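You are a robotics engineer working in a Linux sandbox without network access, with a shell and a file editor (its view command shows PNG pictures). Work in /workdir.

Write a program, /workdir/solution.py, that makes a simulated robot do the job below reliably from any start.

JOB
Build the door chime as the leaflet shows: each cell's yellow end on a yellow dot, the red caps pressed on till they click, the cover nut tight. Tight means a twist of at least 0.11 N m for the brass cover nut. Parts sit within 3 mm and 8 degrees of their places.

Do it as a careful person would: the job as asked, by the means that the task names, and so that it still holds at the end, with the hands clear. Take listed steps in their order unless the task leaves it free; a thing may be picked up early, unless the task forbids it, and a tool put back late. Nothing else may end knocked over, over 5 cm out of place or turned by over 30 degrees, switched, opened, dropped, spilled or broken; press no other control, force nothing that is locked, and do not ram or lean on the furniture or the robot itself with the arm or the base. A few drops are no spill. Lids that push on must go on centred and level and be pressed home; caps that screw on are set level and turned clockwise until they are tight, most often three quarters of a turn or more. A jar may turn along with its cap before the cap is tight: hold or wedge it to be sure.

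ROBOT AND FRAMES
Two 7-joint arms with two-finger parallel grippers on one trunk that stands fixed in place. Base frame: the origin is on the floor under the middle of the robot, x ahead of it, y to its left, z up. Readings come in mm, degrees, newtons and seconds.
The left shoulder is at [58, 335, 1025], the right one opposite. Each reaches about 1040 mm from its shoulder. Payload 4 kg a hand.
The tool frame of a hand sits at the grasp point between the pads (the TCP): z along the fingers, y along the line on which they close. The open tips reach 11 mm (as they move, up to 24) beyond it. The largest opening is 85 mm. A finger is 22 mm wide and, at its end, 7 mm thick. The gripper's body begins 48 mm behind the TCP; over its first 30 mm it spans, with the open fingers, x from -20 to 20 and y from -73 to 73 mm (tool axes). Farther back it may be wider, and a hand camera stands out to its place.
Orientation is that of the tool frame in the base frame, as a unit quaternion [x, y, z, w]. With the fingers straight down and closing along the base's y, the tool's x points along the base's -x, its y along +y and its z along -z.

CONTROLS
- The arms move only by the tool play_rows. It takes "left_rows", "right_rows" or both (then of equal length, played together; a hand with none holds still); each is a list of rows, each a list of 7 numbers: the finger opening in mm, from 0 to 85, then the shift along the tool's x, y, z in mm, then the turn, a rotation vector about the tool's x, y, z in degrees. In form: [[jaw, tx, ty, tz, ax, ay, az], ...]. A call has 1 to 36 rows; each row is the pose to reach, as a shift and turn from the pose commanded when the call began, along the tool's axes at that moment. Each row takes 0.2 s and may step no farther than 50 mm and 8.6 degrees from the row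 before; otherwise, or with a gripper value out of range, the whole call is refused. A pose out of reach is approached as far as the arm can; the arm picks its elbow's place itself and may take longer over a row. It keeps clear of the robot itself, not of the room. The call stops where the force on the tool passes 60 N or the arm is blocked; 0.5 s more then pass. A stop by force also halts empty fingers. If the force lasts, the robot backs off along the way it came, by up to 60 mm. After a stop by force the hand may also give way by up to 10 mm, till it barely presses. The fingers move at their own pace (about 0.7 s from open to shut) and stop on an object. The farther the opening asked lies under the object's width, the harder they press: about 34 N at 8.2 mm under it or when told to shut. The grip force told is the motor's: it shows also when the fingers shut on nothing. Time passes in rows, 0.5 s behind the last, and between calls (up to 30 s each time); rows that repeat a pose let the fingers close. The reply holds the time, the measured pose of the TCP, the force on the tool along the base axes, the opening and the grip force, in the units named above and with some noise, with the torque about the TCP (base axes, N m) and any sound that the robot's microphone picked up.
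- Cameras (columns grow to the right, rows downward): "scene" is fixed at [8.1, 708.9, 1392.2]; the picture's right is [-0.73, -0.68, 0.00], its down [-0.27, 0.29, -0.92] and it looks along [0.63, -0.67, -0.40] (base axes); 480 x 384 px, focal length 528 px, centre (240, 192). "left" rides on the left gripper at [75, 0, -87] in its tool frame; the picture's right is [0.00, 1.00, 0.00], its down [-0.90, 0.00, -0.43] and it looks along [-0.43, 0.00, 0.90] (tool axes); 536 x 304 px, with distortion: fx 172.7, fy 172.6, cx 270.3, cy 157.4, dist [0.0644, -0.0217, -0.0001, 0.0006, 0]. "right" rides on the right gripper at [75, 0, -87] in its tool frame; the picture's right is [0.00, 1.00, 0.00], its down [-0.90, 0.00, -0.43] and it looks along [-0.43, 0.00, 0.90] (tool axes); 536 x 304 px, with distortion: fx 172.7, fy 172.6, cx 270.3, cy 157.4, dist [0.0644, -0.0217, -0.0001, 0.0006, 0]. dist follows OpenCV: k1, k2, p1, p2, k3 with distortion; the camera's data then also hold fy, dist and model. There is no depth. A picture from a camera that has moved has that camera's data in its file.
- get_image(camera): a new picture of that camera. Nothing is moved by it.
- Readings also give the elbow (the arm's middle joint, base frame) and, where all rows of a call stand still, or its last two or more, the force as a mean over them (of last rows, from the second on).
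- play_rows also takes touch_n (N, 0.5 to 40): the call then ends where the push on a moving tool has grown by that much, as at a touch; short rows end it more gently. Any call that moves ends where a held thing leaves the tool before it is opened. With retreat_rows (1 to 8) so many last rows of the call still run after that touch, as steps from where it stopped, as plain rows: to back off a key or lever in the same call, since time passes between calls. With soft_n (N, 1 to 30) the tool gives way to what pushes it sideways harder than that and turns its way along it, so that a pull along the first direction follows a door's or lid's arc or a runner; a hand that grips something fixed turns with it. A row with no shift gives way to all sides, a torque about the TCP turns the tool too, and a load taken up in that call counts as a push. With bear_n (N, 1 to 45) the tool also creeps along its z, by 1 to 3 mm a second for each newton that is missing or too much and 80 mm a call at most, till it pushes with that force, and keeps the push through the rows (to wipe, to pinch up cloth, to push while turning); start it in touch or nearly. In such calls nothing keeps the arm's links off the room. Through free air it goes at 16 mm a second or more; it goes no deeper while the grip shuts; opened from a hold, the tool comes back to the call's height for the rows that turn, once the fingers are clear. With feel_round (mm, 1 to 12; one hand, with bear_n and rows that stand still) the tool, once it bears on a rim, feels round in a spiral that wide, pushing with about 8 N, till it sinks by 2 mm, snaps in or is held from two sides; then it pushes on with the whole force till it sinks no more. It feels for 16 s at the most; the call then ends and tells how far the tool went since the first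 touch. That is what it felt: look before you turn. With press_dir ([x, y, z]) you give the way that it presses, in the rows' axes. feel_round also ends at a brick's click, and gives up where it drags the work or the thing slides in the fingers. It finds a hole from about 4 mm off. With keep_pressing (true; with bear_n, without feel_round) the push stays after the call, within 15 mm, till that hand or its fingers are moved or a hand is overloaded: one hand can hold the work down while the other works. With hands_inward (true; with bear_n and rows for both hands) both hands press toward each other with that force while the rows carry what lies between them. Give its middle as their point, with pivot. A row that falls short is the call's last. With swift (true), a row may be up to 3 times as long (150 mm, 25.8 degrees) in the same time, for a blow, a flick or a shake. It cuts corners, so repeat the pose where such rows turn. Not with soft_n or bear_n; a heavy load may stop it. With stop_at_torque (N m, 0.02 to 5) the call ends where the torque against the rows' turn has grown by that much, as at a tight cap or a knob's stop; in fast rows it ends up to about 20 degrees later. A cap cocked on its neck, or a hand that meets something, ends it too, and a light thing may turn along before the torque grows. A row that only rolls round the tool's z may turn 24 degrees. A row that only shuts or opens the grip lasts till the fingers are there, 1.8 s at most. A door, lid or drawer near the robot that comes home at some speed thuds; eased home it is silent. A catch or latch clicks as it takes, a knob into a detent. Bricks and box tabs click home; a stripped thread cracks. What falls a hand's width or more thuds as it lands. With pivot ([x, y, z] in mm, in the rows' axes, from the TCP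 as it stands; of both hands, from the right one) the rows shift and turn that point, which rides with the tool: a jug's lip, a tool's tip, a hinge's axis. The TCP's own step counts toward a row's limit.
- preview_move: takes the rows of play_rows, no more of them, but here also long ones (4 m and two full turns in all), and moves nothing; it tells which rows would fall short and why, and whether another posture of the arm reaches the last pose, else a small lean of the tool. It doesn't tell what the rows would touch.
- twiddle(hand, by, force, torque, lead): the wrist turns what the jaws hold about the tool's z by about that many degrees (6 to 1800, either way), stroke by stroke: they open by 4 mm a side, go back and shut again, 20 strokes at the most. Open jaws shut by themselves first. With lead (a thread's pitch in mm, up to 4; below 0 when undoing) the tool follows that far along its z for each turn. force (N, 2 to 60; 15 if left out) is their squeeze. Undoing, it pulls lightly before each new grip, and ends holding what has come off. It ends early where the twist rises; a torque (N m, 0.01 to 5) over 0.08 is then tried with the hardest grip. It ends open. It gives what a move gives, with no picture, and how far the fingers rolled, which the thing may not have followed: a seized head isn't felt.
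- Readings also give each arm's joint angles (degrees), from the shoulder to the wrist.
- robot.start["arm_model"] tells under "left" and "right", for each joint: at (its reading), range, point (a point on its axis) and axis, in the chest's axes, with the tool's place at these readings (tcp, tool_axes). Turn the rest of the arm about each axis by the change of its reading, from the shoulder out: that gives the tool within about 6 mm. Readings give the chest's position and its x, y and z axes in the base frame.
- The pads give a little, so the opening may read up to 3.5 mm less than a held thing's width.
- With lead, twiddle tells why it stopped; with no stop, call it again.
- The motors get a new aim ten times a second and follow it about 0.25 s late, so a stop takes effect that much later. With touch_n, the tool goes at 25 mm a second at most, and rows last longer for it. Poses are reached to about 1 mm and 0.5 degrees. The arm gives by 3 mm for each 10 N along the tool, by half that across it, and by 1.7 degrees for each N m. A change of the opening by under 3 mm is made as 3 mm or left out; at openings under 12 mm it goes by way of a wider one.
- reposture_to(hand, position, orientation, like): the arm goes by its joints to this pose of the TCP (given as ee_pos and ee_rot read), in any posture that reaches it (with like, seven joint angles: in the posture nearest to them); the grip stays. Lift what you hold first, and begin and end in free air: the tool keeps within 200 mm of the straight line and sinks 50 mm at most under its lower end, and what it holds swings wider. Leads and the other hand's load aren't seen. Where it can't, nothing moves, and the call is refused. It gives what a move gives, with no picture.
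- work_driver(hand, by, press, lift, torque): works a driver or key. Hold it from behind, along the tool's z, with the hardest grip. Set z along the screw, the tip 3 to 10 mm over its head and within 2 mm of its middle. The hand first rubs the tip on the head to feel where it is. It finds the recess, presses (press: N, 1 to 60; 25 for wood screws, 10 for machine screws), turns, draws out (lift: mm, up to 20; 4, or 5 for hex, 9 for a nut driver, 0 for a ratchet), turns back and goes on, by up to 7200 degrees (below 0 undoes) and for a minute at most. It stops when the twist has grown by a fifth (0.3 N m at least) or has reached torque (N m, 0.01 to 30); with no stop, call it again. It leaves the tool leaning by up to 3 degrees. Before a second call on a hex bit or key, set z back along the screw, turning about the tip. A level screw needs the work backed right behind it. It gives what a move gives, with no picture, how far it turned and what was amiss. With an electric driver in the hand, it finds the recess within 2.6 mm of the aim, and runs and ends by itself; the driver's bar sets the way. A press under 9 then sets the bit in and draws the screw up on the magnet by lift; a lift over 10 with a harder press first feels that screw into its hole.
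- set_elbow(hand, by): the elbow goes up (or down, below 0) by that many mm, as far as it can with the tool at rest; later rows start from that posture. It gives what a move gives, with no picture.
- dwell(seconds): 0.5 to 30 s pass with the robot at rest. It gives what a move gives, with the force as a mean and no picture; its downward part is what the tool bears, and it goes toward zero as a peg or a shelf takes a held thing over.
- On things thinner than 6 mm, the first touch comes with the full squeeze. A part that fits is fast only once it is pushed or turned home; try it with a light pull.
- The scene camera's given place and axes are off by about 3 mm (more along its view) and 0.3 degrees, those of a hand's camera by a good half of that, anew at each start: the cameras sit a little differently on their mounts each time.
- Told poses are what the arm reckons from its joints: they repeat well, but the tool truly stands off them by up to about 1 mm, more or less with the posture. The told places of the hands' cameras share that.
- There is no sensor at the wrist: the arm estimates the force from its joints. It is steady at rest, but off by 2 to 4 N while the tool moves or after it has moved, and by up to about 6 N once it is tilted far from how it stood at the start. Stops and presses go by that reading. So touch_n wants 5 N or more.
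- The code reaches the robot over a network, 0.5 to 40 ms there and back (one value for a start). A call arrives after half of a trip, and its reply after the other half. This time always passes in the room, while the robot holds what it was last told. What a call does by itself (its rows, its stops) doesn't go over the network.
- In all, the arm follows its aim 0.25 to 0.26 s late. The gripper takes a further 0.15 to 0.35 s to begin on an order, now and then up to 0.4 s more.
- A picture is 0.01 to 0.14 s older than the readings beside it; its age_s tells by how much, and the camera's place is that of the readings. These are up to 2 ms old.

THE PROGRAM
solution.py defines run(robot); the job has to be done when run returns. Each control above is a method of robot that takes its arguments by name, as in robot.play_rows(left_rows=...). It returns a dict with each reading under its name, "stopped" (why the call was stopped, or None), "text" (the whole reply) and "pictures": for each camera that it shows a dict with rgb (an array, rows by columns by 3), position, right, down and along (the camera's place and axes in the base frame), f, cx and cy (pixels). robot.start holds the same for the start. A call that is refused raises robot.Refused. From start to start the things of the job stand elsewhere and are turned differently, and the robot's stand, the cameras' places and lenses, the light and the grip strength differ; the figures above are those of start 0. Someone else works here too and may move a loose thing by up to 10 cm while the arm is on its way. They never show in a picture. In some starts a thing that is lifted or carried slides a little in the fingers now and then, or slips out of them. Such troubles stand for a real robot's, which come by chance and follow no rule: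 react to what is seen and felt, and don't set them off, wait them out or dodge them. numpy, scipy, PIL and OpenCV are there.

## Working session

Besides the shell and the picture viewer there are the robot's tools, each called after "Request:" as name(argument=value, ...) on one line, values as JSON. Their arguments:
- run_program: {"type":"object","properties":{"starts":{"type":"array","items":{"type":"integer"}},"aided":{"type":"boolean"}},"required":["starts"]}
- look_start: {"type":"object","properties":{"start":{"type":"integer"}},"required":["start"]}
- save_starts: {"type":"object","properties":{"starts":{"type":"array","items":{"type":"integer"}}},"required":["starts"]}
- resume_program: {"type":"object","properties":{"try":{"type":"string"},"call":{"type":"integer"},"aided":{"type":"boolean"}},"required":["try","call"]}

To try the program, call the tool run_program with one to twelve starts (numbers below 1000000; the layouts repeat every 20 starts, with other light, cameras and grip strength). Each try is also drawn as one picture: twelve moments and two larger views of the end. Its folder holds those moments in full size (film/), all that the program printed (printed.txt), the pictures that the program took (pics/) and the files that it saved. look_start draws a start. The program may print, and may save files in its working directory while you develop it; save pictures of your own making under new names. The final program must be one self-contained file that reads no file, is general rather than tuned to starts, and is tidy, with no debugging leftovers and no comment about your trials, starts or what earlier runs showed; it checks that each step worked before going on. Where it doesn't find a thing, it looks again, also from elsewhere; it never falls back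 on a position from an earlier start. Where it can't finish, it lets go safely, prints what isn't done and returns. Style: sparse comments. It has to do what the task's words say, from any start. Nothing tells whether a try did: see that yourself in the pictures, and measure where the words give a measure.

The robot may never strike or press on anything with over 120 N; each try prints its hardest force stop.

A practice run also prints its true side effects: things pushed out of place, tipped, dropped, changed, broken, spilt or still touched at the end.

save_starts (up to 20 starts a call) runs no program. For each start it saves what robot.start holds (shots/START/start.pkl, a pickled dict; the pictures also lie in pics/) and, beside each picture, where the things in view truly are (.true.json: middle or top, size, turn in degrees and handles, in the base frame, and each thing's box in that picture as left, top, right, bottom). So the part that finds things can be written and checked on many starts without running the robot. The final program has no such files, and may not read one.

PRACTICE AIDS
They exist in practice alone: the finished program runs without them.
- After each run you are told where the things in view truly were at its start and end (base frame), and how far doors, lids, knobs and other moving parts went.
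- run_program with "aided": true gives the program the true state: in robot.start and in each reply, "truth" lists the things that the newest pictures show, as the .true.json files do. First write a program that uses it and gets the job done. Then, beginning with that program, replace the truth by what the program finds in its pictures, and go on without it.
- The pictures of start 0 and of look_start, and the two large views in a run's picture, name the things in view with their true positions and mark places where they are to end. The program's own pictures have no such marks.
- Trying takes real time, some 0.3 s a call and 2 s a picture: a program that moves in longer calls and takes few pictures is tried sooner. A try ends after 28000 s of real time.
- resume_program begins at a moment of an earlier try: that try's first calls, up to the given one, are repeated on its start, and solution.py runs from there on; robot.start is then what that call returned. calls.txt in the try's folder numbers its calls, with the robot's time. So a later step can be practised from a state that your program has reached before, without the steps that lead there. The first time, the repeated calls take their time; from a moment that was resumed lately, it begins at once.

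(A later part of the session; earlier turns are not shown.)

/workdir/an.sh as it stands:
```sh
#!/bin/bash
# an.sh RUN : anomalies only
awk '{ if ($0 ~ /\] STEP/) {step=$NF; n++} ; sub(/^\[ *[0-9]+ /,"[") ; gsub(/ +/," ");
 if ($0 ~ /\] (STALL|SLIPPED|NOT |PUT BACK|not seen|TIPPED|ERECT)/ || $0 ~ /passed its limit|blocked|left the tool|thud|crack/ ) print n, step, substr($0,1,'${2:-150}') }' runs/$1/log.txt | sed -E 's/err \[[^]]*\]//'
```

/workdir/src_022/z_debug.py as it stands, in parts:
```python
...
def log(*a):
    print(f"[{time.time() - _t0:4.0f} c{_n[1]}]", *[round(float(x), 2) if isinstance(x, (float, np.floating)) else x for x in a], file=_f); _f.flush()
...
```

Request:
run_program(starts=[32,33,34,35,36,37,38,39,40,41,42,43])

```text
start 32: the program ran to its end; ended at 709 s after 477 calls; force stops 0; side effects: none; picture: runs/022_start32/film.png
truly, at the start (base frame, mm): rubber grommet middle [510.0, 382.0, 910.0], turned 59.0 degrees; green chime cell middle [562.0, 323.0, 917.0], turned -89.0 degrees; rubber grommet middle [472.0, 188.0, 910.0], turned -156.0 degrees; green chime cell middle [563.0, 278.0, 917.0], turned -89.0 degrees; rubber grommet middle [454.0, 156.0, 910.0], turned -84.0 degrees; green chime cell middle [563.0, 233.0, 917.0], turned -89.0 degrees; rubber grommet middle [414.0, 40.0, 910.0], turned -147.0 degrees; green chime cell middle [564.0, 188.0, 917.0], turned -89.0 degrees; long tone bar middle [535.0, -240.0, 919.0], turned -98.0 degrees; short tone bar middle [485.0, -233.0, 919.0], turned -98.0 degrees; blue cell clamp middle [437.0, -226.0, 921.0], turned -98.0 degrees; striker coil middle [606.0, -226.0, 920.0], turned 97.0 degrees; brown chime cover middle [727.0, -222.0, 930.0],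 turned -90.0 degrees; red push cap middle [442.0, 388.0, 911.0], turned -111.0 degrees; red push cap middle [702.0, 403.0, 911.0], turned 135.0 degrees; red push cap middle [438.0, 101.0, 911.0], turned 179.0 degrees
truly, at the end (base frame, mm): green chime cell middle [526.0, 6.0, 923.0], turned 91.0 degrees; green chime cell middle [525.0, 34.0, 923.0], turned -89.0 degrees; rubber grommet middle [570.0, -37.0, 924.0], turned -83.0 degrees; green chime cell middle [525.0, 62.0, 923.0], turned 91.0 degrees; green chime cell middle [524.0, 90.0, 923.0], turned -89.0 degrees; long tone bar middle [570.0, 19.0, 931.0], turned -89.0 degrees; short tone bar middle [480.0, 18.0, 931.0], turned -90.0 degrees; blue cell clamp middle [525.0, 48.0, 935.0], turned -89.0 degrees; striker coil middle [526.0, -72.0, 928.0], turned 90.0 degrees; brown chime cover middle [727.0, -222.0, 930.0], turned -90.0 degrees; red push cap middle [480.0, 58.0, 939.0], turned -141.0 degrees; red push cap middle [556.0, 105.0, 921.0], turned -90.0 degrees; red push cap middle [570.0, -37.0, 939.0], turned 179.0 degrees; red push cap middle [569.0, 75.0, 939.0], turned -15.0 degrees; brass cover nut middle [616.0, -155.0, 912.0], turned 58.0 degrees; brass latch bolt middle [468.0, 440.0, 919.0], turned -90.0 degrees
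Stopped: no cap could be found and picked up. Not done: fit 1 x cover, fit 1 x cap, fit 1 x nut, tighten the nut.

start 33: the program ran to its end; ended at 888 s after 489 calls; force stops 0; side effects: none; picture: runs/022_start33/film.png
truly, at the start (base frame, mm): rubber grommet middle [656.0, 364.0, 910.0], turned 104.0 degrees; green chime cell middle [612.0, 317.0, 917.0], turned -89.0 degrees; rubber grommet middle [483.0, -129.0, 910.0], turned -63.0 degrees; green chime cell middle [613.0, 272.0, 917.0], turned -89.0 degrees; rubber grommet middle [499.0, 317.0, 910.0], turned -85.0 degrees; green chime cell middle [615.0, 227.0, 917.0], turned -89.0 degrees; rubber grommet middle [515.0, 227.0, 910.0], turned -136.0 degrees; green chime cell middle [616.0, 182.0, 917.0], turned -89.0 degrees; long tone bar middle [601.0, -305.0, 919.0], turned -93.0 degrees; short tone bar middle [550.0, -302.0, 919.0], turned -93.0 degrees; blue cell clamp middle [502.0, -300.0, 921.0], turned -93.0 degrees; striker coil middle [663.0, -251.0, 920.0], turned 172.0 degrees; brown chime cover middle [783.0, -275.0, 930.0], turned -90.0 degrees; red push cap middle [529.0, 139.0, 911.0], turned 107.0 degrees; red push cap middle [504.0, 178.0, 911.0], turned -76.0 degrees; red push cap middle [476.0, 113.0, 911.0], turned -91.0 degrees
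truly, at the end (base frame, mm): green chime cell middle [576.0, -45.0, 923.0], turned 90.0 degrees; green chime cell middle [575.0, -17.0, 923.0], turned -90.0 degrees; green chime cell middle [575.0, 40.0, 923.0], turned -90.0 degrees; green chime cell middle [576.0, 11.0, 923.0], turned 90.0 degrees; long tone bar middle [620.0, -32.0, 931.0], turned -90.0 degrees; short tone bar middle [530.0, -32.0, 931.0], turned -90.0 degrees; blue cell clamp middle [575.0, -2.0, 935.0], turned -90.0 degrees; striker coil middle [576.0, -123.0, 928.0], turned -90.0 degrees; brown chime cover middle [575.0, -33.0, 938.0], turned -90.0 degrees; red push cap middle [620.0, -88.0, 939.0], turned 107.0 degrees; red push cap middle [530.0, 7.0, 939.0], turned -75.0 degrees; red push cap middle [620.0, 24.0, 939.0], turned -90.0 degrees; red push cap middle [530.0, -73.0, 939.0], turned 152.0 degrees; brass cover nut middle [575.0, -90.0, 959.0], turned -85.0 degrees; brass latch bolt middle [518.0, 390.0, 919.0], turned -90.0 degrees; steel thumb nut middle [518.0, 449.0, 912.0], turned -90.0 degrees
The chime is built.

start 34: the program ran to its end; ended at 865 s after 473 calls; force stops 0; side effects: none; picture: runs/022_start34/film.png
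truly, at the start (base frame, mm): rubber grommet middle [486.0, -14.0, 910.0], turned 18.0 degrees; green chime cell middle [626.0, 217.0, 917.0], turned -90.0 degrees; rubber grommet middle [485.0, 89.0, 910.0], turned -105.0 degrees; green chime cell middle [626.0, 172.0, 917.0], turned -90.0 degrees; rubber grommet middle [569.0, 224.0, 910.0], turned -31.0 degrees; green chime cell middle [626.0, 127.0, 917.0], turned -90.0 degrees; rubber grommet middle [541.0, 152.0, 910.0], turned -151.0 degrees; green chime cell middle [626.0, 82.0, 917.0], turned -90.0 degrees; long tone bar middle [594.0, -354.0, 919.0], turned -93.0 degrees; short tone bar middle [543.0, -352.0, 919.0], turned -93.0 degrees; blue cell clamp middle [495.0, -349.0, 921.0], turned -93.0 degrees; striker coil middle [660.0, -245.0, 920.0], turned 76.0 degrees; brown chime cover middle [783.0, -325.0, 930.0], turned -90.0 degrees; red push cap middle [485.0, 173.0, 911.0], turned 89.0 degrees; red push cap middle [542.0, 109.0, 911.0], turned -93.0 degrees; red push cap middle [505.0, 234.0, 911.0], turned -20.0 degrees
truly, at the end (base frame, mm): green chime cell middle [575.0, -40.0, 923.0], turned 91.0 degrees; green chime cell middle [575.0, -13.0, 923.0], turned -90.0 degrees; green chime cell middle [575.0, -96.0, 923.0], turned 90.0 degrees; green chime cell middle [574.0, -69.0, 923.0], turned -89.0 degrees; long tone bar middle [619.0, -84.0, 931.0], turned -90.0 degrees; short tone bar middle [530.0, -84.0, 931.0], turned -90.0 degrees; blue cell clamp middle [574.0, -54.0, 935.0], turned -89.0 degrees; striker coil middle [575.0, -175.0, 928.0], turned 90.0 degrees; brown chime cover middle [574.0, -85.0, 938.0], turned -89.0 degrees; red push cap middle [529.0, -45.0, 939.0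], turned 90.0 degrees; red push cap middle [619.0, -28.0, 939.0], turned -93.0 degrees; red push cap middle [530.0, -125.0, 939.0], turned -19.0 degrees; red push cap middle [620.0, -140.0, 939.0], turned 180.0 degrees; brass cover nut middle [575.0, -142.0, 959.0], turned 117.0 degrees; brass latch bolt middle [518.0, 340.0, 919.0], turned -90.0 degrees; steel thumb nut middle [518.0, 399.0, 912.0], turned -90.0 degrees
The chime is built.

start 35: the program ran to its end; ended at 886 s after 481 calls; force stops 0; side effects: none; picture: runs/022_start35/film.png
truly, at the start (base frame, mm): rubber grommet middle [419.0, 38.0, 910.0], turned 165.0 degrees; green chime cell middle [545.0, 309.0, 917.0], turned -90.0 degrees; rubber grommet middle [449.0, 157.0, 910.0], turned -169.0 degrees; green chime cell middle [545.0, 264.0, 917.0], turned -90.0 degrees; rubber grommet middle [407.0, 398.0, 910.0], turned -80.0 degrees; green chime cell middle [545.0, 219.0, 917.0], turned -90.0 degrees; rubber grommet middle [471.0, 300.0, 910.0], turned 173.0 degrees; green chime cell middle [545.0, 174.0, 917.0], turned -90.0 degrees; long tone bar middle [549.0, -233.0, 919.0], turned -94.0 degrees; short tone bar middle [498.0, -229.0, 919.0], turned -94.0 degrees; blue cell clamp middle [450.0, -226.0, 921.0], turned -94.0 degrees; striker coil middle [608.0, -217.0, 920.0], turned 22.0 degrees; brown chime cover middle [733.0, -225.0, 930.0], turned -90.0 degrees; red push cap middle [427.0, 314.0, 911.0], turned -105.0 degrees; red push cap middle [488.0, 165.0, 911.0], turned 17.0 degrees; red push cap middle [460.0, 260.0, 911.0], turned 19.0 degrees
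truly, at the end (base frame, mm): green chime cell middle [524.0, 3.0, 923.0], turned 91.0 degrees; green chime cell middle [524.0, 31.0, 923.0], turned -89.0 degrees; green chime cell middle [523.0, 87.0, 923.0], turned -89.0 degrees; green chime cell middle [523.0, 59.0, 923.0], turned 91.0 degrees; long tone bar middle [568.0, 16.0, 931.0], turned -89.0 degrees; short tone bar middle [478.0, 15.0, 931.0], turned -89.0 degrees; blue cell clamp middle [523.0, 46.0, 935.0], turned -89.0 degrees; striker coil middle [525.0, -75.0, 928.0], turned 91.0 degrees; brown chime cover middle [524.0, 16.0, 938.0], turned -89.0 degrees; red push cap middle [479.0, -25.0, 939.0], turned -118.0 degrees; red push cap middle [570.0, -40.0, 939.0], turned 18.0 degrees; red push cap middle [478.0, 55.0, 939.0], turned 20.0 degrees; red push cap middle [567.0, 72.0, 939.0], turned 140.0 degrees; brass cover nut middle [525.0, -43.0, 959.0], turned 46.0 degrees; brass latch bolt middle [468.0, 440.0, 919.0], turned -90.0 degrees; steel thumb nut middle [468.0, 499.0, 912.0], turned -90.0 degrees
The chime is built.

start 36: the program ran to its end; ended at 868 s after 479 calls; force stops 0; side effects: none; picture: runs/022_start36/film.png
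truly, at the start (base frame, mm): rubber grommet middle [377.0, 100.0, 910.0], turned -35.0 degrees; green chime cell middle [513.0, 218.0, 917.0], turned -91.0 degrees; rubber grommet middle [493.0, 275.0, 910.0], turned 16.0 degrees; green chime cell middle [513.0, 173.0, 917.0], turned -91.0 degrees; rubber grommet middle [375.0, -25.0, 910.0], turned -157.0 degrees; green chime cell middle [512.0, 128.0, 917.0], turned -91.0 degrees; rubber grommet middle [596.0, 309.0, 910.0], turned 63.0 degrees; green chime cell middle [511.0, 83.0, 917.0], turned -91.0 degrees; long tone bar middle [492.0, -345.0, 919.0], turned -81.0 degrees; short tone bar middle [442.0, -353.0, 919.0], turned -81.0 degrees; blue cell clamp middle [395.0, -361.0, 921.0], turned -81.0 degrees; striker coil middle [552.0, -367.0, 920.0], turned -6.0 degrees; brown chime cover middle [683.0, -325.0, 930.0], turned -90.0 degrees; red push cap middle [440.0, 113.0, 911.0], turned 115.0 degrees; red push cap middle [453.0, 59.0, 911.0], turned -25.0 degrees; red push cap middle [444.0, 146.0, 911.0], turned -8.0 degrees
truly, at the end (base frame, mm): green chime cell middle [475.0, -95.0, 923.0], turned 90.0 degrees; green chime cell middle [474.0, -39.0, 923.0], turned 90.0 degrees; green chime cell middle [474.0, -11.0, 923.0], turned -90.0 degrees; green chime cell middle [474.0, -67.0, 923.0], turned -90.0 degrees; long tone bar middle [519.0, -83.0, 931.0], turned -90.0 degrees; short tone bar middle [429.0, -83.0, 931.0], turned -90.0 degrees; blue cell clamp middle [474.0, -53.0, 935.0], turned -90.0 degrees; striker coil middle [474.0, -173.0, 928.0], turned 91.0 degrees; brown chime cover middle [474.0, -83.0, 938.0], turned -90.0 degrees; red push cap middle [519.0, -139.0, 939.0],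 turned 116.0 degrees; red push cap middle [519.0, -27.0, 939.0], turned -24.0 degrees; red push cap middle [429.0, -43.0, 939.0], turned -9.0 degrees; red push cap middle [429.0, -123.0, 939.0], turned -158.0 degrees; brass cover nut middle [474.0, -141.0, 959.0], turned -156.0 degrees; brass latch bolt middle [418.0, 340.0, 919.0], turned -90.0 degrees; bar rest middle [443.0, -353.0, 911.0], turned -81.0 degrees
truly, parts that move: guide book drawer slides from 0 (shut) to 275 (open) mm: 0 at the start, 0 to 0 on the way, 0 at the end
The chime is built.

start 37: the program ran to its end; ended at 872 s after 472 calls; force stops 0; side effects: none; picture: runs/022_start37/film.png
truly, at the start (base frame, mm): rubber grommet middle [615.0, 393.0, 910.0], turned -141.0 degrees; green chime cell middle [496.0, 299.0, 917.0], turned -72.0 degrees; rubber grommet middle [423.0, 188.0, 910.0], turned 92.0 degrees; green chime cell middle [510.0, 257.0, 917.0], turned -72.0 degrees; rubber grommet middle [556.0, 350.0, 910.0], turned -165.0 degrees; green chime cell middle [524.0, 214.0, 917.0], turned -72.0 degrees; rubber grommet middle [436.0, 125.0, 910.0], turned -105.0 degrees; green chime cell middle [539.0, 171.0, 917.0], turned -72.0 degrees; long tone bar middle [553.0, -235.0, 919.0], turned -90.0 degrees; short tone bar middle [502.0, -235.0, 919.0], turned -90.0 degrees; blue cell clamp middle [454.0, -235.0, 921.0], turned -90.0 degrees; striker coil middle [614.0, -171.0, 920.0], turned -81.0 degrees; brown chime cover middle [735.0, -228.0, 930.0], turned -89.0 degrees; red push cap middle [453.0, 378.0, 911.0], turned 80.0 degrees; red push cap middle [428.0, 306.0, 911.0], turned 146.0 degrees; red push cap middle [519.0, 383.0, 911.0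], turned -67.0 degrees
truly, at the end (base frame, mm): green chime cell middle [526.0, 9.0, 923.0], turned 90.0 degrees; green chime cell middle [526.0, 36.0, 923.0], turned -90.0 degrees; green chime cell middle [526.0, 65.0, 923.0], turned 90.0 degrees; green chime cell middle [525.0, 93.0, 923.0], turned -89.0 degrees; long tone bar middle [571.0, 21.0, 931.0], turned -89.0 degrees; short tone bar middle [480.0, 20.0, 931.0], turned -89.0 degrees; blue cell clamp middle [525.0, 51.0, 935.0], turned -89.0 degrees; striker coil middle [527.0, -69.0, 928.0], turned -90.0 degrees; brown chime cover middle [525.0, 21.0, 938.0], turned -89.0 degrees; red push cap middle [480.0, 60.0, 939.0], turned 51.0 degrees; red push cap middle [571.0, -35.0, 939.0], turned 144.0 degrees; red push cap middle [481.0, -20.0, 939.0], turned -97.0 degrees; red push cap middle [570.0, 77.0, 939.0], turned 78.0 degrees; brass cover nut middle [526.0, -37.0, 959.0], turned -41.0 degrees; brass latch bolt middle [468.0, 440.0, 919.0], turned -90.0 degrees; steel thumb nut middle [468.0, 499.0, 912.0], turned -90.0 degrees
The chime is built.

start 38: the program ran to its end; ended at 877 s after 473 calls; force stops 0; side effects: none; picture: runs/022_start38/film.png
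truly, at the start (base frame, mm): rubber grommet middle [400.0, 13.0, 910.0], turned -87.0 degrees; green chime cell middle [526.0, 177.0, 917.0], turned -92.0 degrees; rubber grommet middle [394.0, 144.0, 910.0], turned 92.0 degrees; green chime cell middle [525.0, 132.0, 917.0], turned -92.0 degrees; rubber grommet middle [458.0, 105.0, 910.0], turned 32.0 degrees; green chime cell middle [524.0, 87.0, 917.0], turned -92.0 degrees; rubber grommet middle [412.0, 85.0, 910.0], turned 66.0 degrees; green chime cell middle [523.0, 42.0, 917.0], turned -92.0 degrees; long tone bar middle [486.0, -401.0, 919.0], turned -102.0 degrees; short tone bar middle [436.0, -391.0, 919.0], turned -102.0 degrees; blue cell clamp middle [389.0, -381.0, 921.0], turned -102.0 degrees; striker coil middle [567.0, -345.0, 920.0], turned 1.0 degrees; brown chime cover middle [673.0, -381.0, 930.0], turned -95.0 degrees; red push cap middle [415.0, 179.0, 911.0], turned -149.0 degrees; red push cap middle [456.0, 139.0, 911.0], turned -8.0 degrees; red push cap middle [374.0, -182.0, 911.0], turned -1.0 degrees
truly, at the end (base frame, mm): green chime cell middle [475.0, -86.0, 923.0], turned 90.0 degrees; green chime cell middle [474.0, -58.0, 923.0], turned -90.0 degrees; green chime cell middle [475.0, -141.0, 923.0], turned 90.0 degrees; green chime cell middle [474.0, -114.0, 923.0], turned -90.0 degrees; long tone bar middle [519.0, -130.0, 931.0], turned -90.0 degrees; short tone bar middle [429.0, -130.0, 931.0], turned -90.0 degrees; blue cell clamp middle [474.0, -100.0, 935.0], turned -90.0 degrees; striker coil middle [475.0, -220.0, 928.0], turned -90.0 degrees; brown chime cover middle [474.0, -129.0, 938.0], turned -90.0 degrees; red push cap middle [429.0, -90.0, 939.0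], turned -148.0 degrees; red push cap middle [519.0, -185.0, 939.0], turned -12.0 degrees; red push cap middle [519.0, -73.0, 939.0], turned -1.0 degrees; red push cap middle [429.0, -170.0, 939.0], turned -39.0 degrees; brass cover nut middle [474.0, -188.0, 959.0], turned 44.0 degrees; brass latch bolt middle [418.0, 290.0, 919.0], turned -90.0 degrees; steel thumb nut middle [418.0, 349.0, 912.0], turned -90.0 degrees
The chime is built.

start 39: the program ran to its end; ended at 861 s after 480 calls; force stops 0; side effects: none; picture: runs/022_start39/film.png
truly, at the start (base frame, mm): rubber grommet middle [447.0, 211.0, 910.0], turned -157.0 degrees; green chime cell middle [526.0, 317.0, 917.0], turned -90.0 degrees; rubber grommet middle [407.0, 197.0, 910.0], turned -7.0 degrees; green chime cell middle [526.0, 272.0, 917.0], turned -90.0 degrees; rubber grommet middle [450.0, 298.0, 910.0], turned -105.0 degrees; green chime cell middle [526.0, 227.0, 917.0], turned -90.0 degrees; rubber grommet middle [462.0, 179.0, 910.0], turned 79.0 degrees; green chime cell middle [526.0, 182.0, 917.0], turned -90.0 degrees; long tone bar middle [503.0, -235.0, 919.0], turned -90.0 degrees; short tone bar middle [452.0, -235.0, 919.0], turned -90.0 degrees; blue cell clamp middle [404.0, -235.0, 921.0], turned -90.0 degrees; striker coil middle [561.0, -152.0, 920.0], turned -153.0 degrees; brown chime cover middle [678.0, -224.0, 930.0], turned -95.0 degrees; red push cap middle [412.0, 278.0, 911.0], turned 134.0 degrees; red push cap middle [367.0, 59.0, 911.0], turned 57.0 degrees; red push cap middle [384.0, 146.0, 911.0], turned -10.0 degrees
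truly, at the end (base frame, mm): green chime cell middle [474.0, 3.0, 923.0], turned 90.0 degrees; green chime cell middle [473.0, 31.0, 923.0], turned -89.0 degrees; green chime cell middle [474.0, 59.0, 923.0], turned 91.0 degrees; green chime cell middle [473.0, 88.0, 923.0], turned -90.0 degrees; long tone bar middle [519.0, 16.0, 931.0], turned -89.0 degrees; short tone bar middle [428.0, 15.0, 931.0], turned -90.0 degrees; blue cell clamp middle [473.0, 46.0, 935.0], turned -90.0 degrees; striker coil middle [474.0, -75.0, 928.0], turned -90.0 degrees; brown chime cover middle [473.0, 15.0, 938.0], turned -90.0 degrees; red push cap middle [428.0, 55.0, 939.0], turned 120.0 degrees; red push cap middle [518.0, 72.0, 939.0], turned 58.0 degrees; red push cap middle [519.0, -40.0, 939.0], turned -11.0 degrees; red push cap middle [429.0, -25.0, 939.0], turned -162.0 degrees; brass cover nut middle [474.0, -42.0, 959.0], turned -159.0 degrees; brass latch bolt middle [418.0, 440.0, 919.0], turned -90.0 degrees; bar rest middle [453.0, -235.0, 911.0], turned -90.0 degrees
The chime is built.

start 40: the program ran to its end; ended at 641 s after 425 calls; force stops 0; side effects: none; picture: runs/022_start40/film.png
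truly, at the start (base frame, mm): rubber grommet middle [520.0, 269.0, 910.0], turned 10.0 degrees; green chime cell middle [626.0, 267.0, 917.0], turned -90.0 degrees; rubber grommet middle [568.0, 309.0, 910.0], turned -64.0 degrees; green chime cell middle [626.0, 222.0, 917.0], turned -90.0 degrees; rubber grommet middle [483.0, 90.0, 910.0], turned 18.0 degrees; green chime cell middle [626.0, 177.0, 917.0], turned -90.0 degrees; rubber grommet middle [481.0, 35.0, 910.0], turned 32.0 degrees; green chime cell middle [626.0, 132.0, 917.0], turned -90.0 degrees; long tone bar middle [592.0, -294.0, 919.0], turned -103.0 degrees; short tone bar middle [542.0, -283.0, 919.0], turned -103.0 degrees; blue cell clamp middle [495.0, -272.0, 921.0], turned -103.0 degrees; striker coil middle [663.0, -235.0, 920.0], turned -175.0 degrees; brown chime cover middle [783.0, -275.0, 930.0], turned -90.0 degrees; red push cap middle [690.0, 348.0, 911.0], turned -69.0 degrees; red push cap middle [466.0, -29.0, 911.0], turned 54.0 degrees; red push cap middle [496.0, 203.0, 911.0], turned 36.0 degrees
truly, at the end (base frame, mm): rubber grommet middle [527.0, -69.0, 924.0], turned -5.0 degrees; green chime cell middle [572.0, -40.0, 923.0], turned 91.0 degrees; rubber grommet middle [526.0, 11.0, 924.0], turned -76.0 degrees; green chime cell middle [572.0, -12.0, 923.0], turned -89.0 degrees; rubber grommet middle [617.0, -84.0, 924.0], turned 23.0 degrees; green chime cell middle [572.0, 16.0, 923.0], turned 91.0 degrees; rubber grommet middle [616.0, 28.0, 924.0], turned 22.0 degrees; green chime cell middle [571.0, 43.0, 923.0], turned -89.0 degrees; long tone bar middle [616.0, -27.0, 931.0], turned -89.0 degrees; short tone bar middle [548.0, -161.0, 916.0], turned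 -48.0 degrees; blue cell clamp middle [571.0, 2.0, 935.0], turned -89.0 degrees; striker coil middle [572.0, -118.0, 928.0], turned 91.0 degrees; brown chime cover middle [783.0, -275.0, 930.0], turned -90.0 degrees; red push cap middle [690.0, 348.0, 911.0], turned -69.0 degrees; red push cap middle [466.0, -29.0, 911.0], turned 54.0 degrees; red push cap middle [496.0, 203.0, 911.0], turned 36.0 degrees
Stopped: no short bar could be found and picked up. Not done: fit 1 x cover, fit 1 x short bar, fit 4 x cap, fit 1 x nut, tighten the nut.

start 41: the program ran to its end; ended at 882 s after 494 calls; force stops 0; side effects: none; picture: runs/022_start41/film.png
truly, at the start (base frame, mm): rubber grommet middle [442.0, 126.0, 910.0], turned -56.0 degrees; green chime cell middle [519.0, 209.0, 917.0], turned -91.0 degrees; rubber grommet middle [368.0, 5.0, 910.0], turned -29.0 degrees; green chime cell middle [518.0, 164.0, 917.0], turned -91.0 degrees; rubber grommet middle [386.0, 97.0, 910.0], turned 101.0 degrees; green chime cell middle [518.0, 119.0, 917.0], turned -91.0 degrees; rubber grommet middle [379.0, 158.0, 910.0], turned 21.0 degrees; green chime cell middle [517.0, 74.0, 917.0], turned -91.0 degrees; long tone bar middle [496.0, -344.0, 919.0], turned -94.0 degrees; short tone bar middle [445.0, -341.0, 919.0], turned -94.0 degrees; blue cell clamp middle [397.0, -338.0, 921.0], turned -94.0 degrees; striker coil middle [560.0, -252.0, 920.0], turned 41.0 degrees; brown chime cover middle [683.0, -333.0, 930.0], turned -89.0 degrees; red push cap middle [384.0, -31.0, 911.0], turned -37.0 degrees; red push cap middle [486.0, 273.0, 911.0], turned -145.0 degrees; red push cap middle [457.0, 77.0, 911.0], turned -60.0 degrees
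truly, at the end (base frame, mm): green chime cell middle [474.0, -93.0, 923.0], turned 91.0 degrees; green chime cell middle [473.0, -65.0, 923.0], turned -89.0 degrees; green chime cell middle [473.0, -37.0, 923.0], turned 90.0 degrees; green chime cell middle [473.0, -9.0, 923.0], turned -89.0 degrees; long tone bar middle [518.0, -80.0, 931.0], turned -90.0 degrees; short tone bar middle [429.0, -81.0, 931.0], turned -90.0 degrees; blue cell clamp middle [473.0, -51.0, 935.0], turned -90.0 degrees; striker coil middle [474.0, -171.0, 928.0], turned 91.0 degrees; brown chime cover middle [473.0, -81.0, 938.0], turned -90.0 degrees; red push cap middle [518.0, -24.0, 939.0], turned -37.0 degrees; red push cap middle [428.0, -121.0, 939.0], turned -159.0 degrees; red push cap middle [518.0, -136.0, 939.0], turned -59.0 degrees; red push cap middle [428.0, -41.0, 939.0], turned -147.0 degrees; brass cover nut middle [473.0, -139.0, 959.0], turned 61.0 degrees; brass latch bolt middle [418.0, 340.0, 919.0], turned -90.0 degrees; steel thumb nut middle [418.0, 399.0, 912.0], turned -90.0 degrees
The chime is built.

start 42: the program ran to its end; ended at 491 s after 313 calls; force stops 0; side effects: none; picture: runs/022_start42/film.png
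truly, at the start (base frame, mm): rubber grommet middle [408.0, 123.0, 910.0], turned 49.0 degrees; green chime cell middle [476.0, 204.0, 917.0], turned -80.0 degrees; rubber grommet middle [441.0, 258.0, 910.0], turned 112.0 degrees; green chime cell middle [484.0, 159.0, 917.0], turned -80.0 degrees; rubber grommet middle [367.0, -54.0, 910.0], turned -108.0 degrees; green chime cell middle [492.0, 115.0, 917.0], turned -80.0 degrees; rubber grommet middle [384.0, -174.0, 910.0], turned -119.0 degrees; green chime cell middle [500.0, 71.0, 917.0], turned -80.0 degrees; long tone bar middle [517.0, -323.0, 919.0], turned -85.0 degrees; short tone bar middle [466.0, -327.0, 919.0], turned -85.0 degrees; blue cell clamp middle [418.0, -331.0, 921.0], turned -85.0 degrees; striker coil middle [569.0, -354.0, 920.0], turned -4.0 degrees; brown chime cover middle [676.0, -343.0, 930.0], turned -84.0 degrees; red push cap middle [574.0, 292.0, 911.0], turned -98.0 degrees; red push cap middle [387.0, 39.0, 911.0], turned -4.0 degrees; red push cap middle [409.0, 160.0, 911.0], turned 31.0 degrees
truly, at the end (base frame, mm): rubber grommet middle [367.0, -210.0, 928.0], turned 180.0 degrees; green chime cell middle [420.0, -272.0, 937.0], turned 164.0 degrees; rubber grommet middle [442.0, 258.0, 910.0], turned 112.0 degrees; green chime cell middle [367.0, -256.0, 929.0], turned 164.0 degrees; rubber grommet middle [357.0, -300.0, 932.0], turned -97.0 degrees; green chime cell middle [392.0, -265.0, 933.0], turned -16.0 degrees; rubber grommet middle [474.0, -241.0, 943.0], turned -33.0 degrees; green chime cell middle [340.0, -248.0, 926.0], turned -17.0 degrees; long tone bar middle [513.0, -363.0, 919.0], turned -104.0 degrees; short tone bar middle [466.0, -327.0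, 919.0], turned -85.0 degrees; blue cell clamp middle [378.0, -260.0, 943.0], turned -17.0 degrees; striker coil middle [463.0, -259.0, 960.0], turned -115.0 degrees; brown chime cover middle [676.0, -343.0, 930.0], turned -84.0 degrees; red push cap middle [574.0, 292.0, 911.0], turned -98.0 degrees; red push cap middle [387.0, 39.0, 911.0], turned -4.0 degrees; red push cap middle [409.0, 160.0, 911.0], turned 31.0 degrees
Stopped: the chime's base went out of sight. Not done: fit 1 x cover, fit 1 x long bar, fit 1 x short bar, fit 4 x cap, fit 1 x grommet, fit 1 x nut, tighten the nut.

start 43: the program ran to its end; ended at 907 s after 494 calls; force stops 0; side effects: none; picture: runs/022_start43/film.png
truly, at the start (base frame, mm): rubber grommet middle [369.0, 26.0, 910.0], turned -118.0 degrees; green chime cell middle [526.0, 217.0, 917.0], turned -90.0 degrees; rubber grommet middle [442.0, 216.0, 910.0], turned -164.0 degrees; green chime cell middle [526.0, 172.0, 917.0], turned -90.0 degrees; rubber grommet middle [484.0, 272.0, 910.0], turned -141.0 degrees; green chime cell middle [526.0, 127.0, 917.0], turned -90.0 degrees; rubber grommet middle [384.0, 75.0, 910.0], turned -35.0 degrees; green chime cell middle [526.0, 82.0, 917.0], turned -90.0 degrees; long tone bar middle [489.0, -328.0, 919.0], turned -97.0 degrees; short tone bar middle [438.0, -322.0, 919.0], turned -97.0 degrees; blue cell clamp middle [390.0, -317.0, 921.0], turned -97.0 degrees; striker coil middle [559.0, -274.0, 920.0], turned 98.0 degrees; brown chime cover middle [674.0, -335.0, 930.0], turned -89.0 degrees; red push cap middle [415.0, 154.0, 911.0], turned 124.0 degrees; red push cap middle [382.0, 144.0, 911.0], turned 11.0 degrees; red push cap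 middle [427.0, 69.0, 911.0], turned -139.0 degrees
truly, at the end (base frame, mm): green chime cell middle [474.0, -12.0, 923.0], turned -90.0 degrees; green chime cell middle [475.0, -96.0, 923.0], turned 90.0 degrees; green chime cell middle [475.0, -40.0, 923.0], turned 90.0 degrees; green chime cell middle [475.0, -68.0, 923.0], turned -90.0 degrees; long tone bar middle [519.0, -84.0, 931.0], turned -90.0 degrees; short tone bar middle [429.0, -84.0, 931.0], turned -90.0 degrees; blue cell clamp middle [474.0, -54.0, 935.0], turned -90.0 degrees; striker coil middle [473.0, -174.0, 928.0], turned 90.0 degrees; brown chime cover middle [474.0, -84.0, 938.0], turned -90.0 degrees; red push cap middle [429.0, -124.0, 939.0], turned 124.0 degrees; red push cap middle [429.0, -44.0, 939.0], turned 11.0 degrees; red push cap middle [519.0, -140.0, 939.0], turned -139.0 degrees; red push cap middle [520.0, -28.0, 939.0], turned 51.0 degrees; brass cover nut middle [474.0, -142.0, 959.0], turned -178.0 degrees; brass latch bolt middle [418.0, 340.0, 919.0], turned -90.0 degrees; bar rest middle [439.0, -322.0, 911.0], turned -97.0 degrees
The chime is built.
```

```bash
cd /workdir; for s in 32 33 34 35 36 37 38 39 40 41 42 43; do echo "== $s"; ./an.sh 022_start$s 170; done
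```

```text
== 32
10 grommet [c245] l at [-341.96 -6.93 97.5 ] yaw 15 tilt 0.2  F [-0.7 -0.19 1.6 ] gap 8.5 0.1 j -8 22 -6 87 2 71 167 spl 14 stopped in row 3 (left hand): t
10 grommet [c245] SLIPPED grommet
10 grommet [c260] STALL grommet 0 [ 0.24 0.58 21.2 ] [1.3 1.2 0.8]
10 grommet [c262] STALL grommet 1 [-0.06 0.58 15.7 ] [-2.3 0.8 -0.5]
10 grommet [c270] NOT HOME -7.9
12 bar [c321] r at [115.95 -18.91 98.3 ] yaw -94 tilt 0.2  F [-0.2 -0.3 0.8] gap 10.8 0.1 j 26 28 -2 77 1 75 58 spl 8 stopped in row 7 (right hand): the
12 bar [c321] SLIPPED short bar
16 cap [c417] SLIPPED cap
16 cap [c418] l at [-144.02 42.7 130.3 ] yaw 11 tilt 0.6  F [0.12 1.5 1.3 ] gap 85.2 0.2 j 12 32 -12 65 7 83 146 spl 28 heard: thud
== 33
6 coil [c174] STALL coil 0 [ 0.32 -0.5 5. ] [-1.2 -0.3 1. ]
9 grommet [c235] STALL grommet 0 [ 0.19 0.42 18.8 ] [0. 0. 0.1]
9 grommet [c237] STALL grommet 1 [-0.31 -1.08 15.2 ] [-0.4 -0.6 0.1]
9 grommet [c239] STALL grommet 2 [ 0.89 0.81 18.9 ] [0.2 0. 2.5]
== 34
7 grommet [c189] STALL grommet 0 [-0.32 0.16 19.3 ] [-0.1 -1.2 0.7]
== 35
6 coil [c173] STALL coil 0 [ 0.01 -0.5 5.3 ] [-1.5 0.2 -1. ]
8 grommet [c215] STALL grommet 0 [-1.01 0.99 18.69] [-0.7 -0.3 0.9]
8 grommet [c217] STALL grommet 1 [ 1.07 -0.44 11.59] [-1. -0.1 1.6]
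9 grommet [c239] STALL grommet 0 [ 0.27 0.76 18.59] [0.2 1.1 1.7]
10 grommet [c261] STALL grommet 0 [-0.66 0.21 20.09] [0.1 0.4 0.8]
== 36
6 coil [c175] STALL coil 0 [ 0.19 -0.51 5. ] [-1. -1.9 1.3]
== 37
6 coil [c164] STALL coil 0 [ 0.05 -0.45 6.1 ] [-1.2 -1.5 2.5]
== 38
6 coil [c171] STALL coil 0 [ 0.21 -1.25 5.7 ] [-1.2 0. -0.1]
== 39
== 40
6 coil [c168] STALL coil 0 [ 0.15 -0.42 5.4 ] [ 0.3 -0.5 1.1]
8 grommet [c209] STALL grommet 0 [-0.12 0.23 19.9 ] [ 1. -0.1 0.7]
12 bar [c285] r at [ 79.02 -10.45 98.9 ] yaw -93 tilt 0.4  F [-0.28 1.1 0. ] gap 10.8 0.0 j 21 35 -5 65 3 80 61 spl 15 stopped in row 8 (right hand): th
12 bar [c285] SLIPPED short bar
12 bar [c293] not seen
12 bar [c312] PUT BACK short bar
12 bar [c319] not seen
12 bar [c338] PUT BACK short bar
12 bar [c349] SLIPPED short bar
== 41
6 coil [c170] STALL coil 0 [ 0.14 -0.4 5.5 ] [-0.7 -0.7 -1.9]
10 grommet [c255] STALL grommet 0 [-0.19 0.53 17.6 ] [-1.1 -0.4 1.6]
18 nut [c427] r at [333.86 -22.5 99.7 ] yaw -26 tilt 0.4  F [ 0.38 -1.31 -1.6 ] gap 12.8 0.1 j -23 16 -14 96 5 69 161 spl 25 stopped in row 4 (right hand
18 nut [c427] SLIPPED nut
== 42
6 coil [c172] STALL coil 0 [ 0.48 -0.43 10.3 ] [-1.9 0.4 -0.1]
6 coil [c174] STALL coil 1 [-0.61 0.38 3.1 ] [-0.7 1.4 0.3]
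6 coil [c176] STALL coil 2 [-0.22 -0.32 2.7 ] [-0.5 0.2 0. ]
6 coil [c185] STALL coil 0 [ 0.11 -0.65 10. ] [-2. 1.2 0. ]
6 coil [c187] STALL coil 1 [-0.08 0.45 2.8 ] [-1.9 1.9 1.1]
6 coil [c189] STALL coil 2 [-0.19 -0.05 2.8 ] [-2.1 -1. 1.1]
6 coil [c198] STALL coil 0 [-0.14 -0.21 10.2 ] [-1.6 0.6 -0.9]
6 coil [c200] STALL coil 1 [ 0.16 -0.22 2.9 ] [-1.7 1.2 1.7]
6 coil [c202] STALL coil 2 [-0.63 -0. 2.6 ] [-0.7 -0.4 0.7]
6 coil [c204] PUT BACK coil
6 coil [c221] STALL coil 0 [-0.14 -1.28 7.6 ] [ 0.1 -0.5 -0.5]
10 grommet [c291] r at [298.96 -89.78 197.7 ] yaw -58 tilt 0.4  F [ 0.29 -0.31 -0.4 ] gap 7.6 0.0 j 3 4 14 92 -1 84 132 spl -6 heard: thud | stopped in row 10 
10 grommet [c308] PUT BACK grommet
== 43
9 grommet [c234] l at [-143.62 5.05 99.3 ] yaw 0 tilt 0.3  F [1.1 1.5 0.6] gap 7.6 0.1 j 38 28 8 78 -4 75 151 spl -14 stopped in row 8 (left hand): the he
9 grommet [c234] SLIPPED grommet
```

```bash
cd /workdir && cat > lg.sh <<'EOF'
#!/bin/bash
# lg.sh RUN FROM TO [width]: log lines between calls
awk -v a=$2 -v b=$3 '{ match($0,/c[0-9]+\]/); c=substr($0,RSTART+1,RLENGTH-2)+0; if (c>=a && c<=b) print }' runs/$1/log.txt | sed -E 's/^\[ *[0-9]+ (c[0-9]+)\] /\1 /; s/ +/ /g; s/\[ /[/g; s/ \]/]/g; s/ j [-0-9 ]+spl -?[0-9]+//; s/stopped in row/row/; s/\((left|right) hand\)//; s/.touch_n./tn/' | cut -c1-${4:-190}
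EOF
chmod +x lg.sh; ./lg.sh 022_start42 268 293
```

```text
c268 r at [56.2 44.73 48.3] yaw 2 tilt 0.4 err [0.2 -0.27 7.3] F [0.09 -0.3 1.1] gap 7.1 0.5 {tn: 8} row 10 : TOUCH
c268 PRESSED grommet 0 0.3 [-0.3 -0.1 1.1] 0
c269 r at [55.91 45.04 48.1] yaw 2 tilt 0.2 err [-0.29 0.31 5.8] F [0.73 -2.12 9.9] gap 7.1 0.1 
c269 PRESSED grommet 6 0.1 [-2.1 -0.8 9.9] 0
c270 r at [55.61 44.95 64.5] yaw 2 tilt 0.4 err [-0.59 0.22 0.2] F [0.32 0.49 -0.4] gap 7.1 0.1 
c270 STEP grommet
c270 plan grommet right 0.06 [-28.64 -112.23 0.] [0. 0. 25.5 0. 0. 0.]
c271 r at [-27.91 -112.14 55.3] yaw 0 tilt 0.2 err [0.72 0.1 -0.7] F [-0.01 -0.3 -0.9] gap 23.9 0.0 
c272 view 42 right hover grommet
c272 seen [-0.69 1.45 -0. -0. 0. -0.] [1.0]
c273 r at [-29.94 -112.87 37.6] yaw 0 tilt 0.2 err [0.17 0. -0.4] F [0.92 0.47 0.2] gap 23.9 0.2 
c274 r at [-30.04 -112.87 25.4] yaw 0 tilt 0.2 err [0.07 0.01 -0.1] F [0.27 -1.01 0.1] gap 23.9 0.0 {tn: 7} 
c275 r at [-30.04 -112.87 25.4] yaw 0 tilt 0.3 err [0.03 0. -0.05] F [0.27 -1.01 0.1] gap 11.2 11.9 
c276 r at [-30.14 -112.97 37.7] yaw 0 tilt 0.2 err [-0.09 -0.09 0.28] F [-0.21 -0.19 -1.1] gap 11.2 11.1 
c277 r at [0.15 40.67 99.6] yaw 2 tilt 0.3 err [0.15 0.67 -0.4] F [-0.72 -0.58 -0.2] gap 11.2 11.0 
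c278 view 43 right offer grommet
c278 chime [0.05 0.28 0.02] 0.98 273 [0.08 0.04 0.03] -0.28
c278 held [0.28 0.04 0. -0. -0. -0.] 1.0 13 [0.22 0.25 0. 0. 0. 0.] True
c279 r at [-39.91 -45.5 70.8] yaw 2 tilt 0.2 err [0.05 -0.23 0.4] F [0.62 0.78 -0.7] gap 11.2 11.3 
c280 r at [-39.92 -45.8 66.6] yaw 2 tilt 0.3 err [0.04 -0.53 -0.8] F [0.42 0.49 -0.6] gap 11.2 10.9 
c281 r at [-40.59 -44.77 64.6] yaw 2 tilt 0.3 err [-0.63 0.49 -0.3] F [-0.2 0.01 0.1] gap 11.2 11.7 
c282 r at [-39.41 -45.41 63.2] yaw 2 tilt 0.3 err [0.55 -0.14 0.3] F [-0.29 0.41 -0.9] gap 11.2 10.5 
c283 r at [-39.7 -45.1 39.5] yaw 2 tilt 0.2 err [0.26 0.17 2.1] F [0.34 -1.91 3.9] gap 12.7 18.1 {tn: 14} 
c283 DOWN grommet 0 [0.26 0.17 0.1] [-1.9 -0.4 3.9]
c284 r at [-39.7 -45.1 39.5] yaw 2 tilt 0.3 err [0. 0. 0.] F [0.05 -1.6 2.5] gap 12.7 17.8 
c285 r at [-39.7 -45.2 38.3] yaw 2 tilt 0.3 err [-0. -0.1 -1.2] F [-0.04 -1.2 -0.5] gap 18.3 0.0 
c286 r at [-39.6 -45.31 63.4] yaw 2 tilt 0.2 err [0.1 -0.15 0.] F [0.19 -0.41 -0.4] gap 18.3 0.1 
c287 r at [-39.6 -45.31 63.3] yaw 2 tilt 0.2 err [0.4 -0.31 -0.7] F [0.19 -0.31 -0.3] gap 8.8 0.0 
c288 r at [-40.29 -44.88 48.3] yaw 2 tilt 0.5 err [-0.29 0.12 7.3] F [0.57 -0.92 0.8] gap 4.8 14.1 {tn: 8} row 10 : TOUCH
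c288 PRESSED grommet 0 0.3 [-0.9 -0.6 0.8] 0
c289 r at [-40.29 -44.88 48.2] yaw 2 tilt 0.4 err [0. 0. 5.9] F [2.5 -3.18 10.6] gap 4.8 14.4 
c289 PRESSED grommet 6 0.2 [-3.1 -2.6 10.6] 0
c290 r at [-39.2 -45.12 64.6] yaw 2 tilt 0.5 err [1.09 -0.23 0.3] F [-0.3 -0.09 -4.5] gap 4.8 14.2 
c290 STEP grommet
c290 plan grommet left 4.06 [-339.22 -30.29 0.] [0. 0. 25.5 0. 0. 0.]
c291 r at [298.96 -89.78 197.7] yaw -58 tilt 0.4 err [-8.32 1.36 -2.1] F [0.29 -0.31 -0.4] gap 7.6 0.0 heard: thud | row 10 : the held thing left the tool; the commanded pose is now the meas
c292 r at [307.42 -91.44 199.4] yaw -60 tilt 0.1 err [0.13 -0.3 -0.4] F [0.32 0.49 -0.3] gap 7.6 0.0 {tn: 15} 
c293 l at [-339.46 -28.75 55.7] yaw 0 tilt 0.5 err [-0.14 0.73 0.4] F [0.7 0.08 0.8] gap 23.9 0.0 
```

View /workdir/runs/022_start42/film.png

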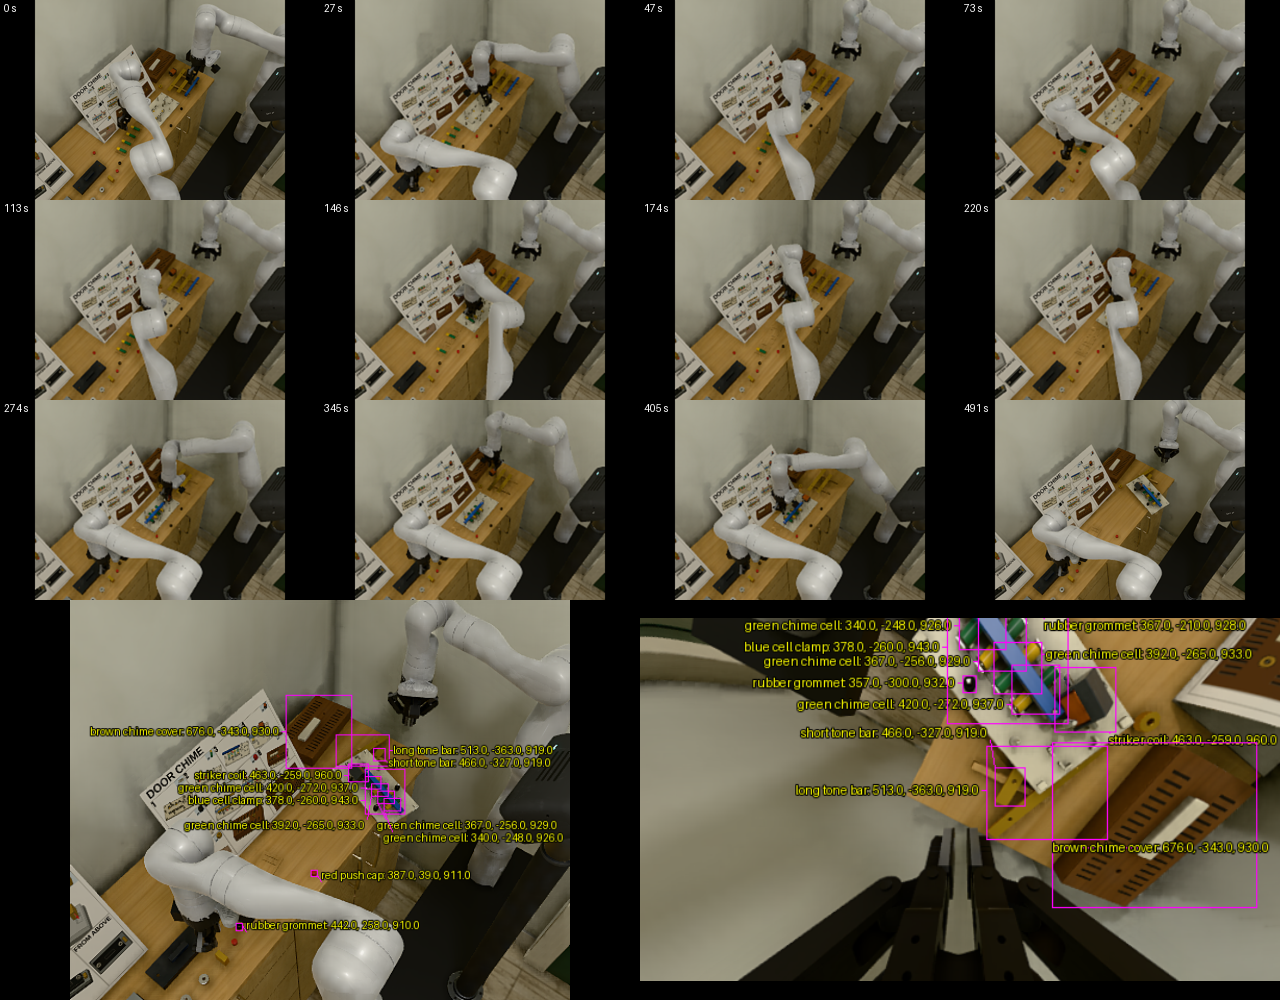

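```bash
cd /workdir && ./lg.sh 022_start40 283 352 130 | grep -vE "^c[0-9]+ [lr] at" | head -60; ./lg.sh 022_start32 244 280 130 | grep -vE "^c[0-9]+ [lr] at"; ./lg.sh 022_start32 412 420 150;  ./lg.sh 022_start32 321 330 130 | grep -vE "^c[0-9]+ [lr] at"
```

```text
c285 SLIPPED short bar
c287 view 42 right lost short bar
c287 stock short bar [([545.0, -165.0], [0.6])]
c287 plan short bar right 4.55 [135.85 -27.86 12.] [0. 0. 22.5 0. 0. 180.]
c290 view 43 right hover short bar
c290 seen [8.04 -0.1 -0. -0. -0. -0.17] [0.5608695652173913]
c290 plan short bar right 83.78 [129.79 -33.14 12.] [-5.4 0. 24.36 0. -13. 0.]
c293 view 44 right hover short bar
c293 not seen
c296 view 45 right hover short bar
c298 view 46 right hover short bar
c300 view 47 right hover short bar
c302 view 48 right hover short bar
c304 view 49 right hover short bar
c304 stock short bar [([540.0, -159.0], [0.6, 0.7])]
c304 plan short bar right 4.62 [135.76 -30.14 12.] [0. 0. 22.5 0. 0. 180.]
c306 view 50 right hover short bar
c306 seen [6.23 -1.47 0. 0. -0. 1.64] [0.6096491228070176]
c312 view 51 right offer short bar
c312 chime [-0.05 0.16 0.14] 0.99 139 [0.1 0.16 0.06] -0.06
c312 held [-0.19 0.35 0.69 -0.08 -5.59 0.18] 0.54 108 [0.1 0.08 0.55 0.94 0.39 0.09] True
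c312 PUT BACK short bar
c316 plan short bar right 65.55 [130.12 -33.6 12.] [-5.4 0. 24.36 0. -13. 0.]
c319 view 52 right hover short bar
c319 not seen
c322 view 53 right hover short bar
c324 view 54 right hover short bar
c326 view 55 right hover short bar
c328 view 56 right hover short bar
c330 view 57 right hover short bar
c330 stock short bar [([540.0, -158.0], [0.6, 0.7])]
c330 plan short bar right 4.61 [134.81 -30.23 12.] [0. 0. 22.5 0. 0. 180.]
c332 view 58 right hover short bar
c332 seen [5.75 -1.09 0. 0. -0. 1.58] [0.5982532751091703]
c338 view 59 right offer short bar
c338 chime [0.29 -0.17 -0.03] 0.99 145 [0.1 0.15 0.06] -0.05
c338 held [-1.29 0.32 0.9 -0.01 -5.96 -0.03] 0.54 107 [0.1 0.08 0.43 0.94 0.41 0.09] True
c338 PUT BACK short bar
c342 plan short bar right 96.69 [129.48 -32.93 12.] [-5.4 0. 24.36 0. -13. 0.]
c345 view 60 right hover short bar
c345 seen [-7.09 -0.62 0. 0. -0. 0.08] [0.6327433628318584]
c349 SLIPPED short bar
c352 view 61 right lost short bar
c352 stock short bar [([546.0, -162.0], [0.8])]
c352 plan short bar right 4.61 [132.95 -26.26 12.] [0. 0. 22.5 0. 0. 180.]
c245 SLIPPED grommet
c247 view 38 left lost grommet
c247 stock grommet [([523.0, 384.0], [0.8])]
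c247 plan grommet left 1.01 [-366.68 1.32 -0.] [0. 0. 25.5 0. 0. 15.]
c249 view 39 left hover grommet
c249 seen [0.81 -0.43 -0. 0. 0. -0.] [0.84]
c255 view 40 left offer grommet
c255 chime [0.07 0.33 0.01] 1.0 277 [0.08 0.04 0.03] 0.22
c255 held [0.45 -0.12 -0. 0. -0. 0.] 0.88 14 [0.2 0.24 0. 0. 0. 0.] True
c260 STALL grommet 0 [0.24 0.58 21.2] [1.3 1.2 0.8]
c262 STALL grommet 1 [-0.06 0.58 15.7] [-2.3 0.8 -0.5]
c264 DOWN grommet 2 [0.22 -0.72 -2.8] [-4.3 -0.7 6.]
c269 PRESSED grommet 0 -7.9 [-0.6 -0.6 2.] 0
c270 NOT HOME -7.9
c272 view 41 left lost grommet
c272 stock grommet [([449.0, -25.0], [1.0])]
c272 plan grommet left 24.19 [41.33 -76.02 -0.] [0. 0. 25.5 0. 0. 0.]
c274 view 42 left hover grommet
c274 seen [-0.07 -0.12 -0. 0. 0. 0.] [0.84]
c280 view 43 left offer grommet
c280 chime [-0.35 -0.05 0.06] 1.0 281 [0.07 0.04 0.03] 0.06
c280 held [0.34 0.1 -0. -0. 0. -0.] 0.73 11 [0.18 0.25 0. 0. 0. 0.] True
c412 view 56 left hover cap
c412 seen [-1.56 -0.62 -0. -0. 0. 0.] [0.8846153846153846]
c413 l at [-383.16 183.12 41.] yaw -90 tilt 4.1 err [0.28 0.36 0.09] F [-0.41 -1.09 0.3] gap 24.0 0.1 
c414 l at [-383.36 182.82 25.4] yaw -90 tilt 4.1 err [0.08 0.06 -1.01] F [0.21 0.8 0.3] gap 24.0 0.0 {tn: 7} 
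c415 l at [-383.37 182.62 25.9] yaw -90 tilt 4.1 err [0.04 -0.17 -0.] F [0.21 0.8 0.7] gap 14.0 23.9 
c416 l at [-383.27 182.52 38.3] yaw -90 tilt 4.1 err [0.12 -0.19 0.4] F [-0.52 -1.19 0.3] gap 14.0 23.8 
c417 l at [-144.02 42.6 98.6] yaw 101 tilt 1.3 err [-0.84 -0.93 -0.83] F [-1.91 -0.47 -0.2] gap 6.5 27.3 
c417 SLIPPED cap
c418 l at [-144.02 42.7 130.3] yaw 11 tilt 0.6 err [0. 0.1 0.1] F [0.12 1.5 1.3] gap 85.2 0.2 heard: thud
c419 view 57 left lost cap
c419 stock cap []
c420 l at [-165.81 -9.01 130.] yaw 12 tilt 0.1 err [0.03 0.03 -0.2] F [0.1 0.2 0.7] gap 85.2 0.0 
c321 SLIPPED short bar
c323 view 47 right lost short bar
c323 stock short bar [([490.0, -163.0], [0.7])]
c323 plan short bar right 6.31 [180.39 -35.57 12.] [0. 0. 22.5 0. 0. 180.]
c326 view 48 right hover short bar
c326 seen [-1.79 -0.66 0. 0. -0. 0.62] [0.7018348623853211]
```

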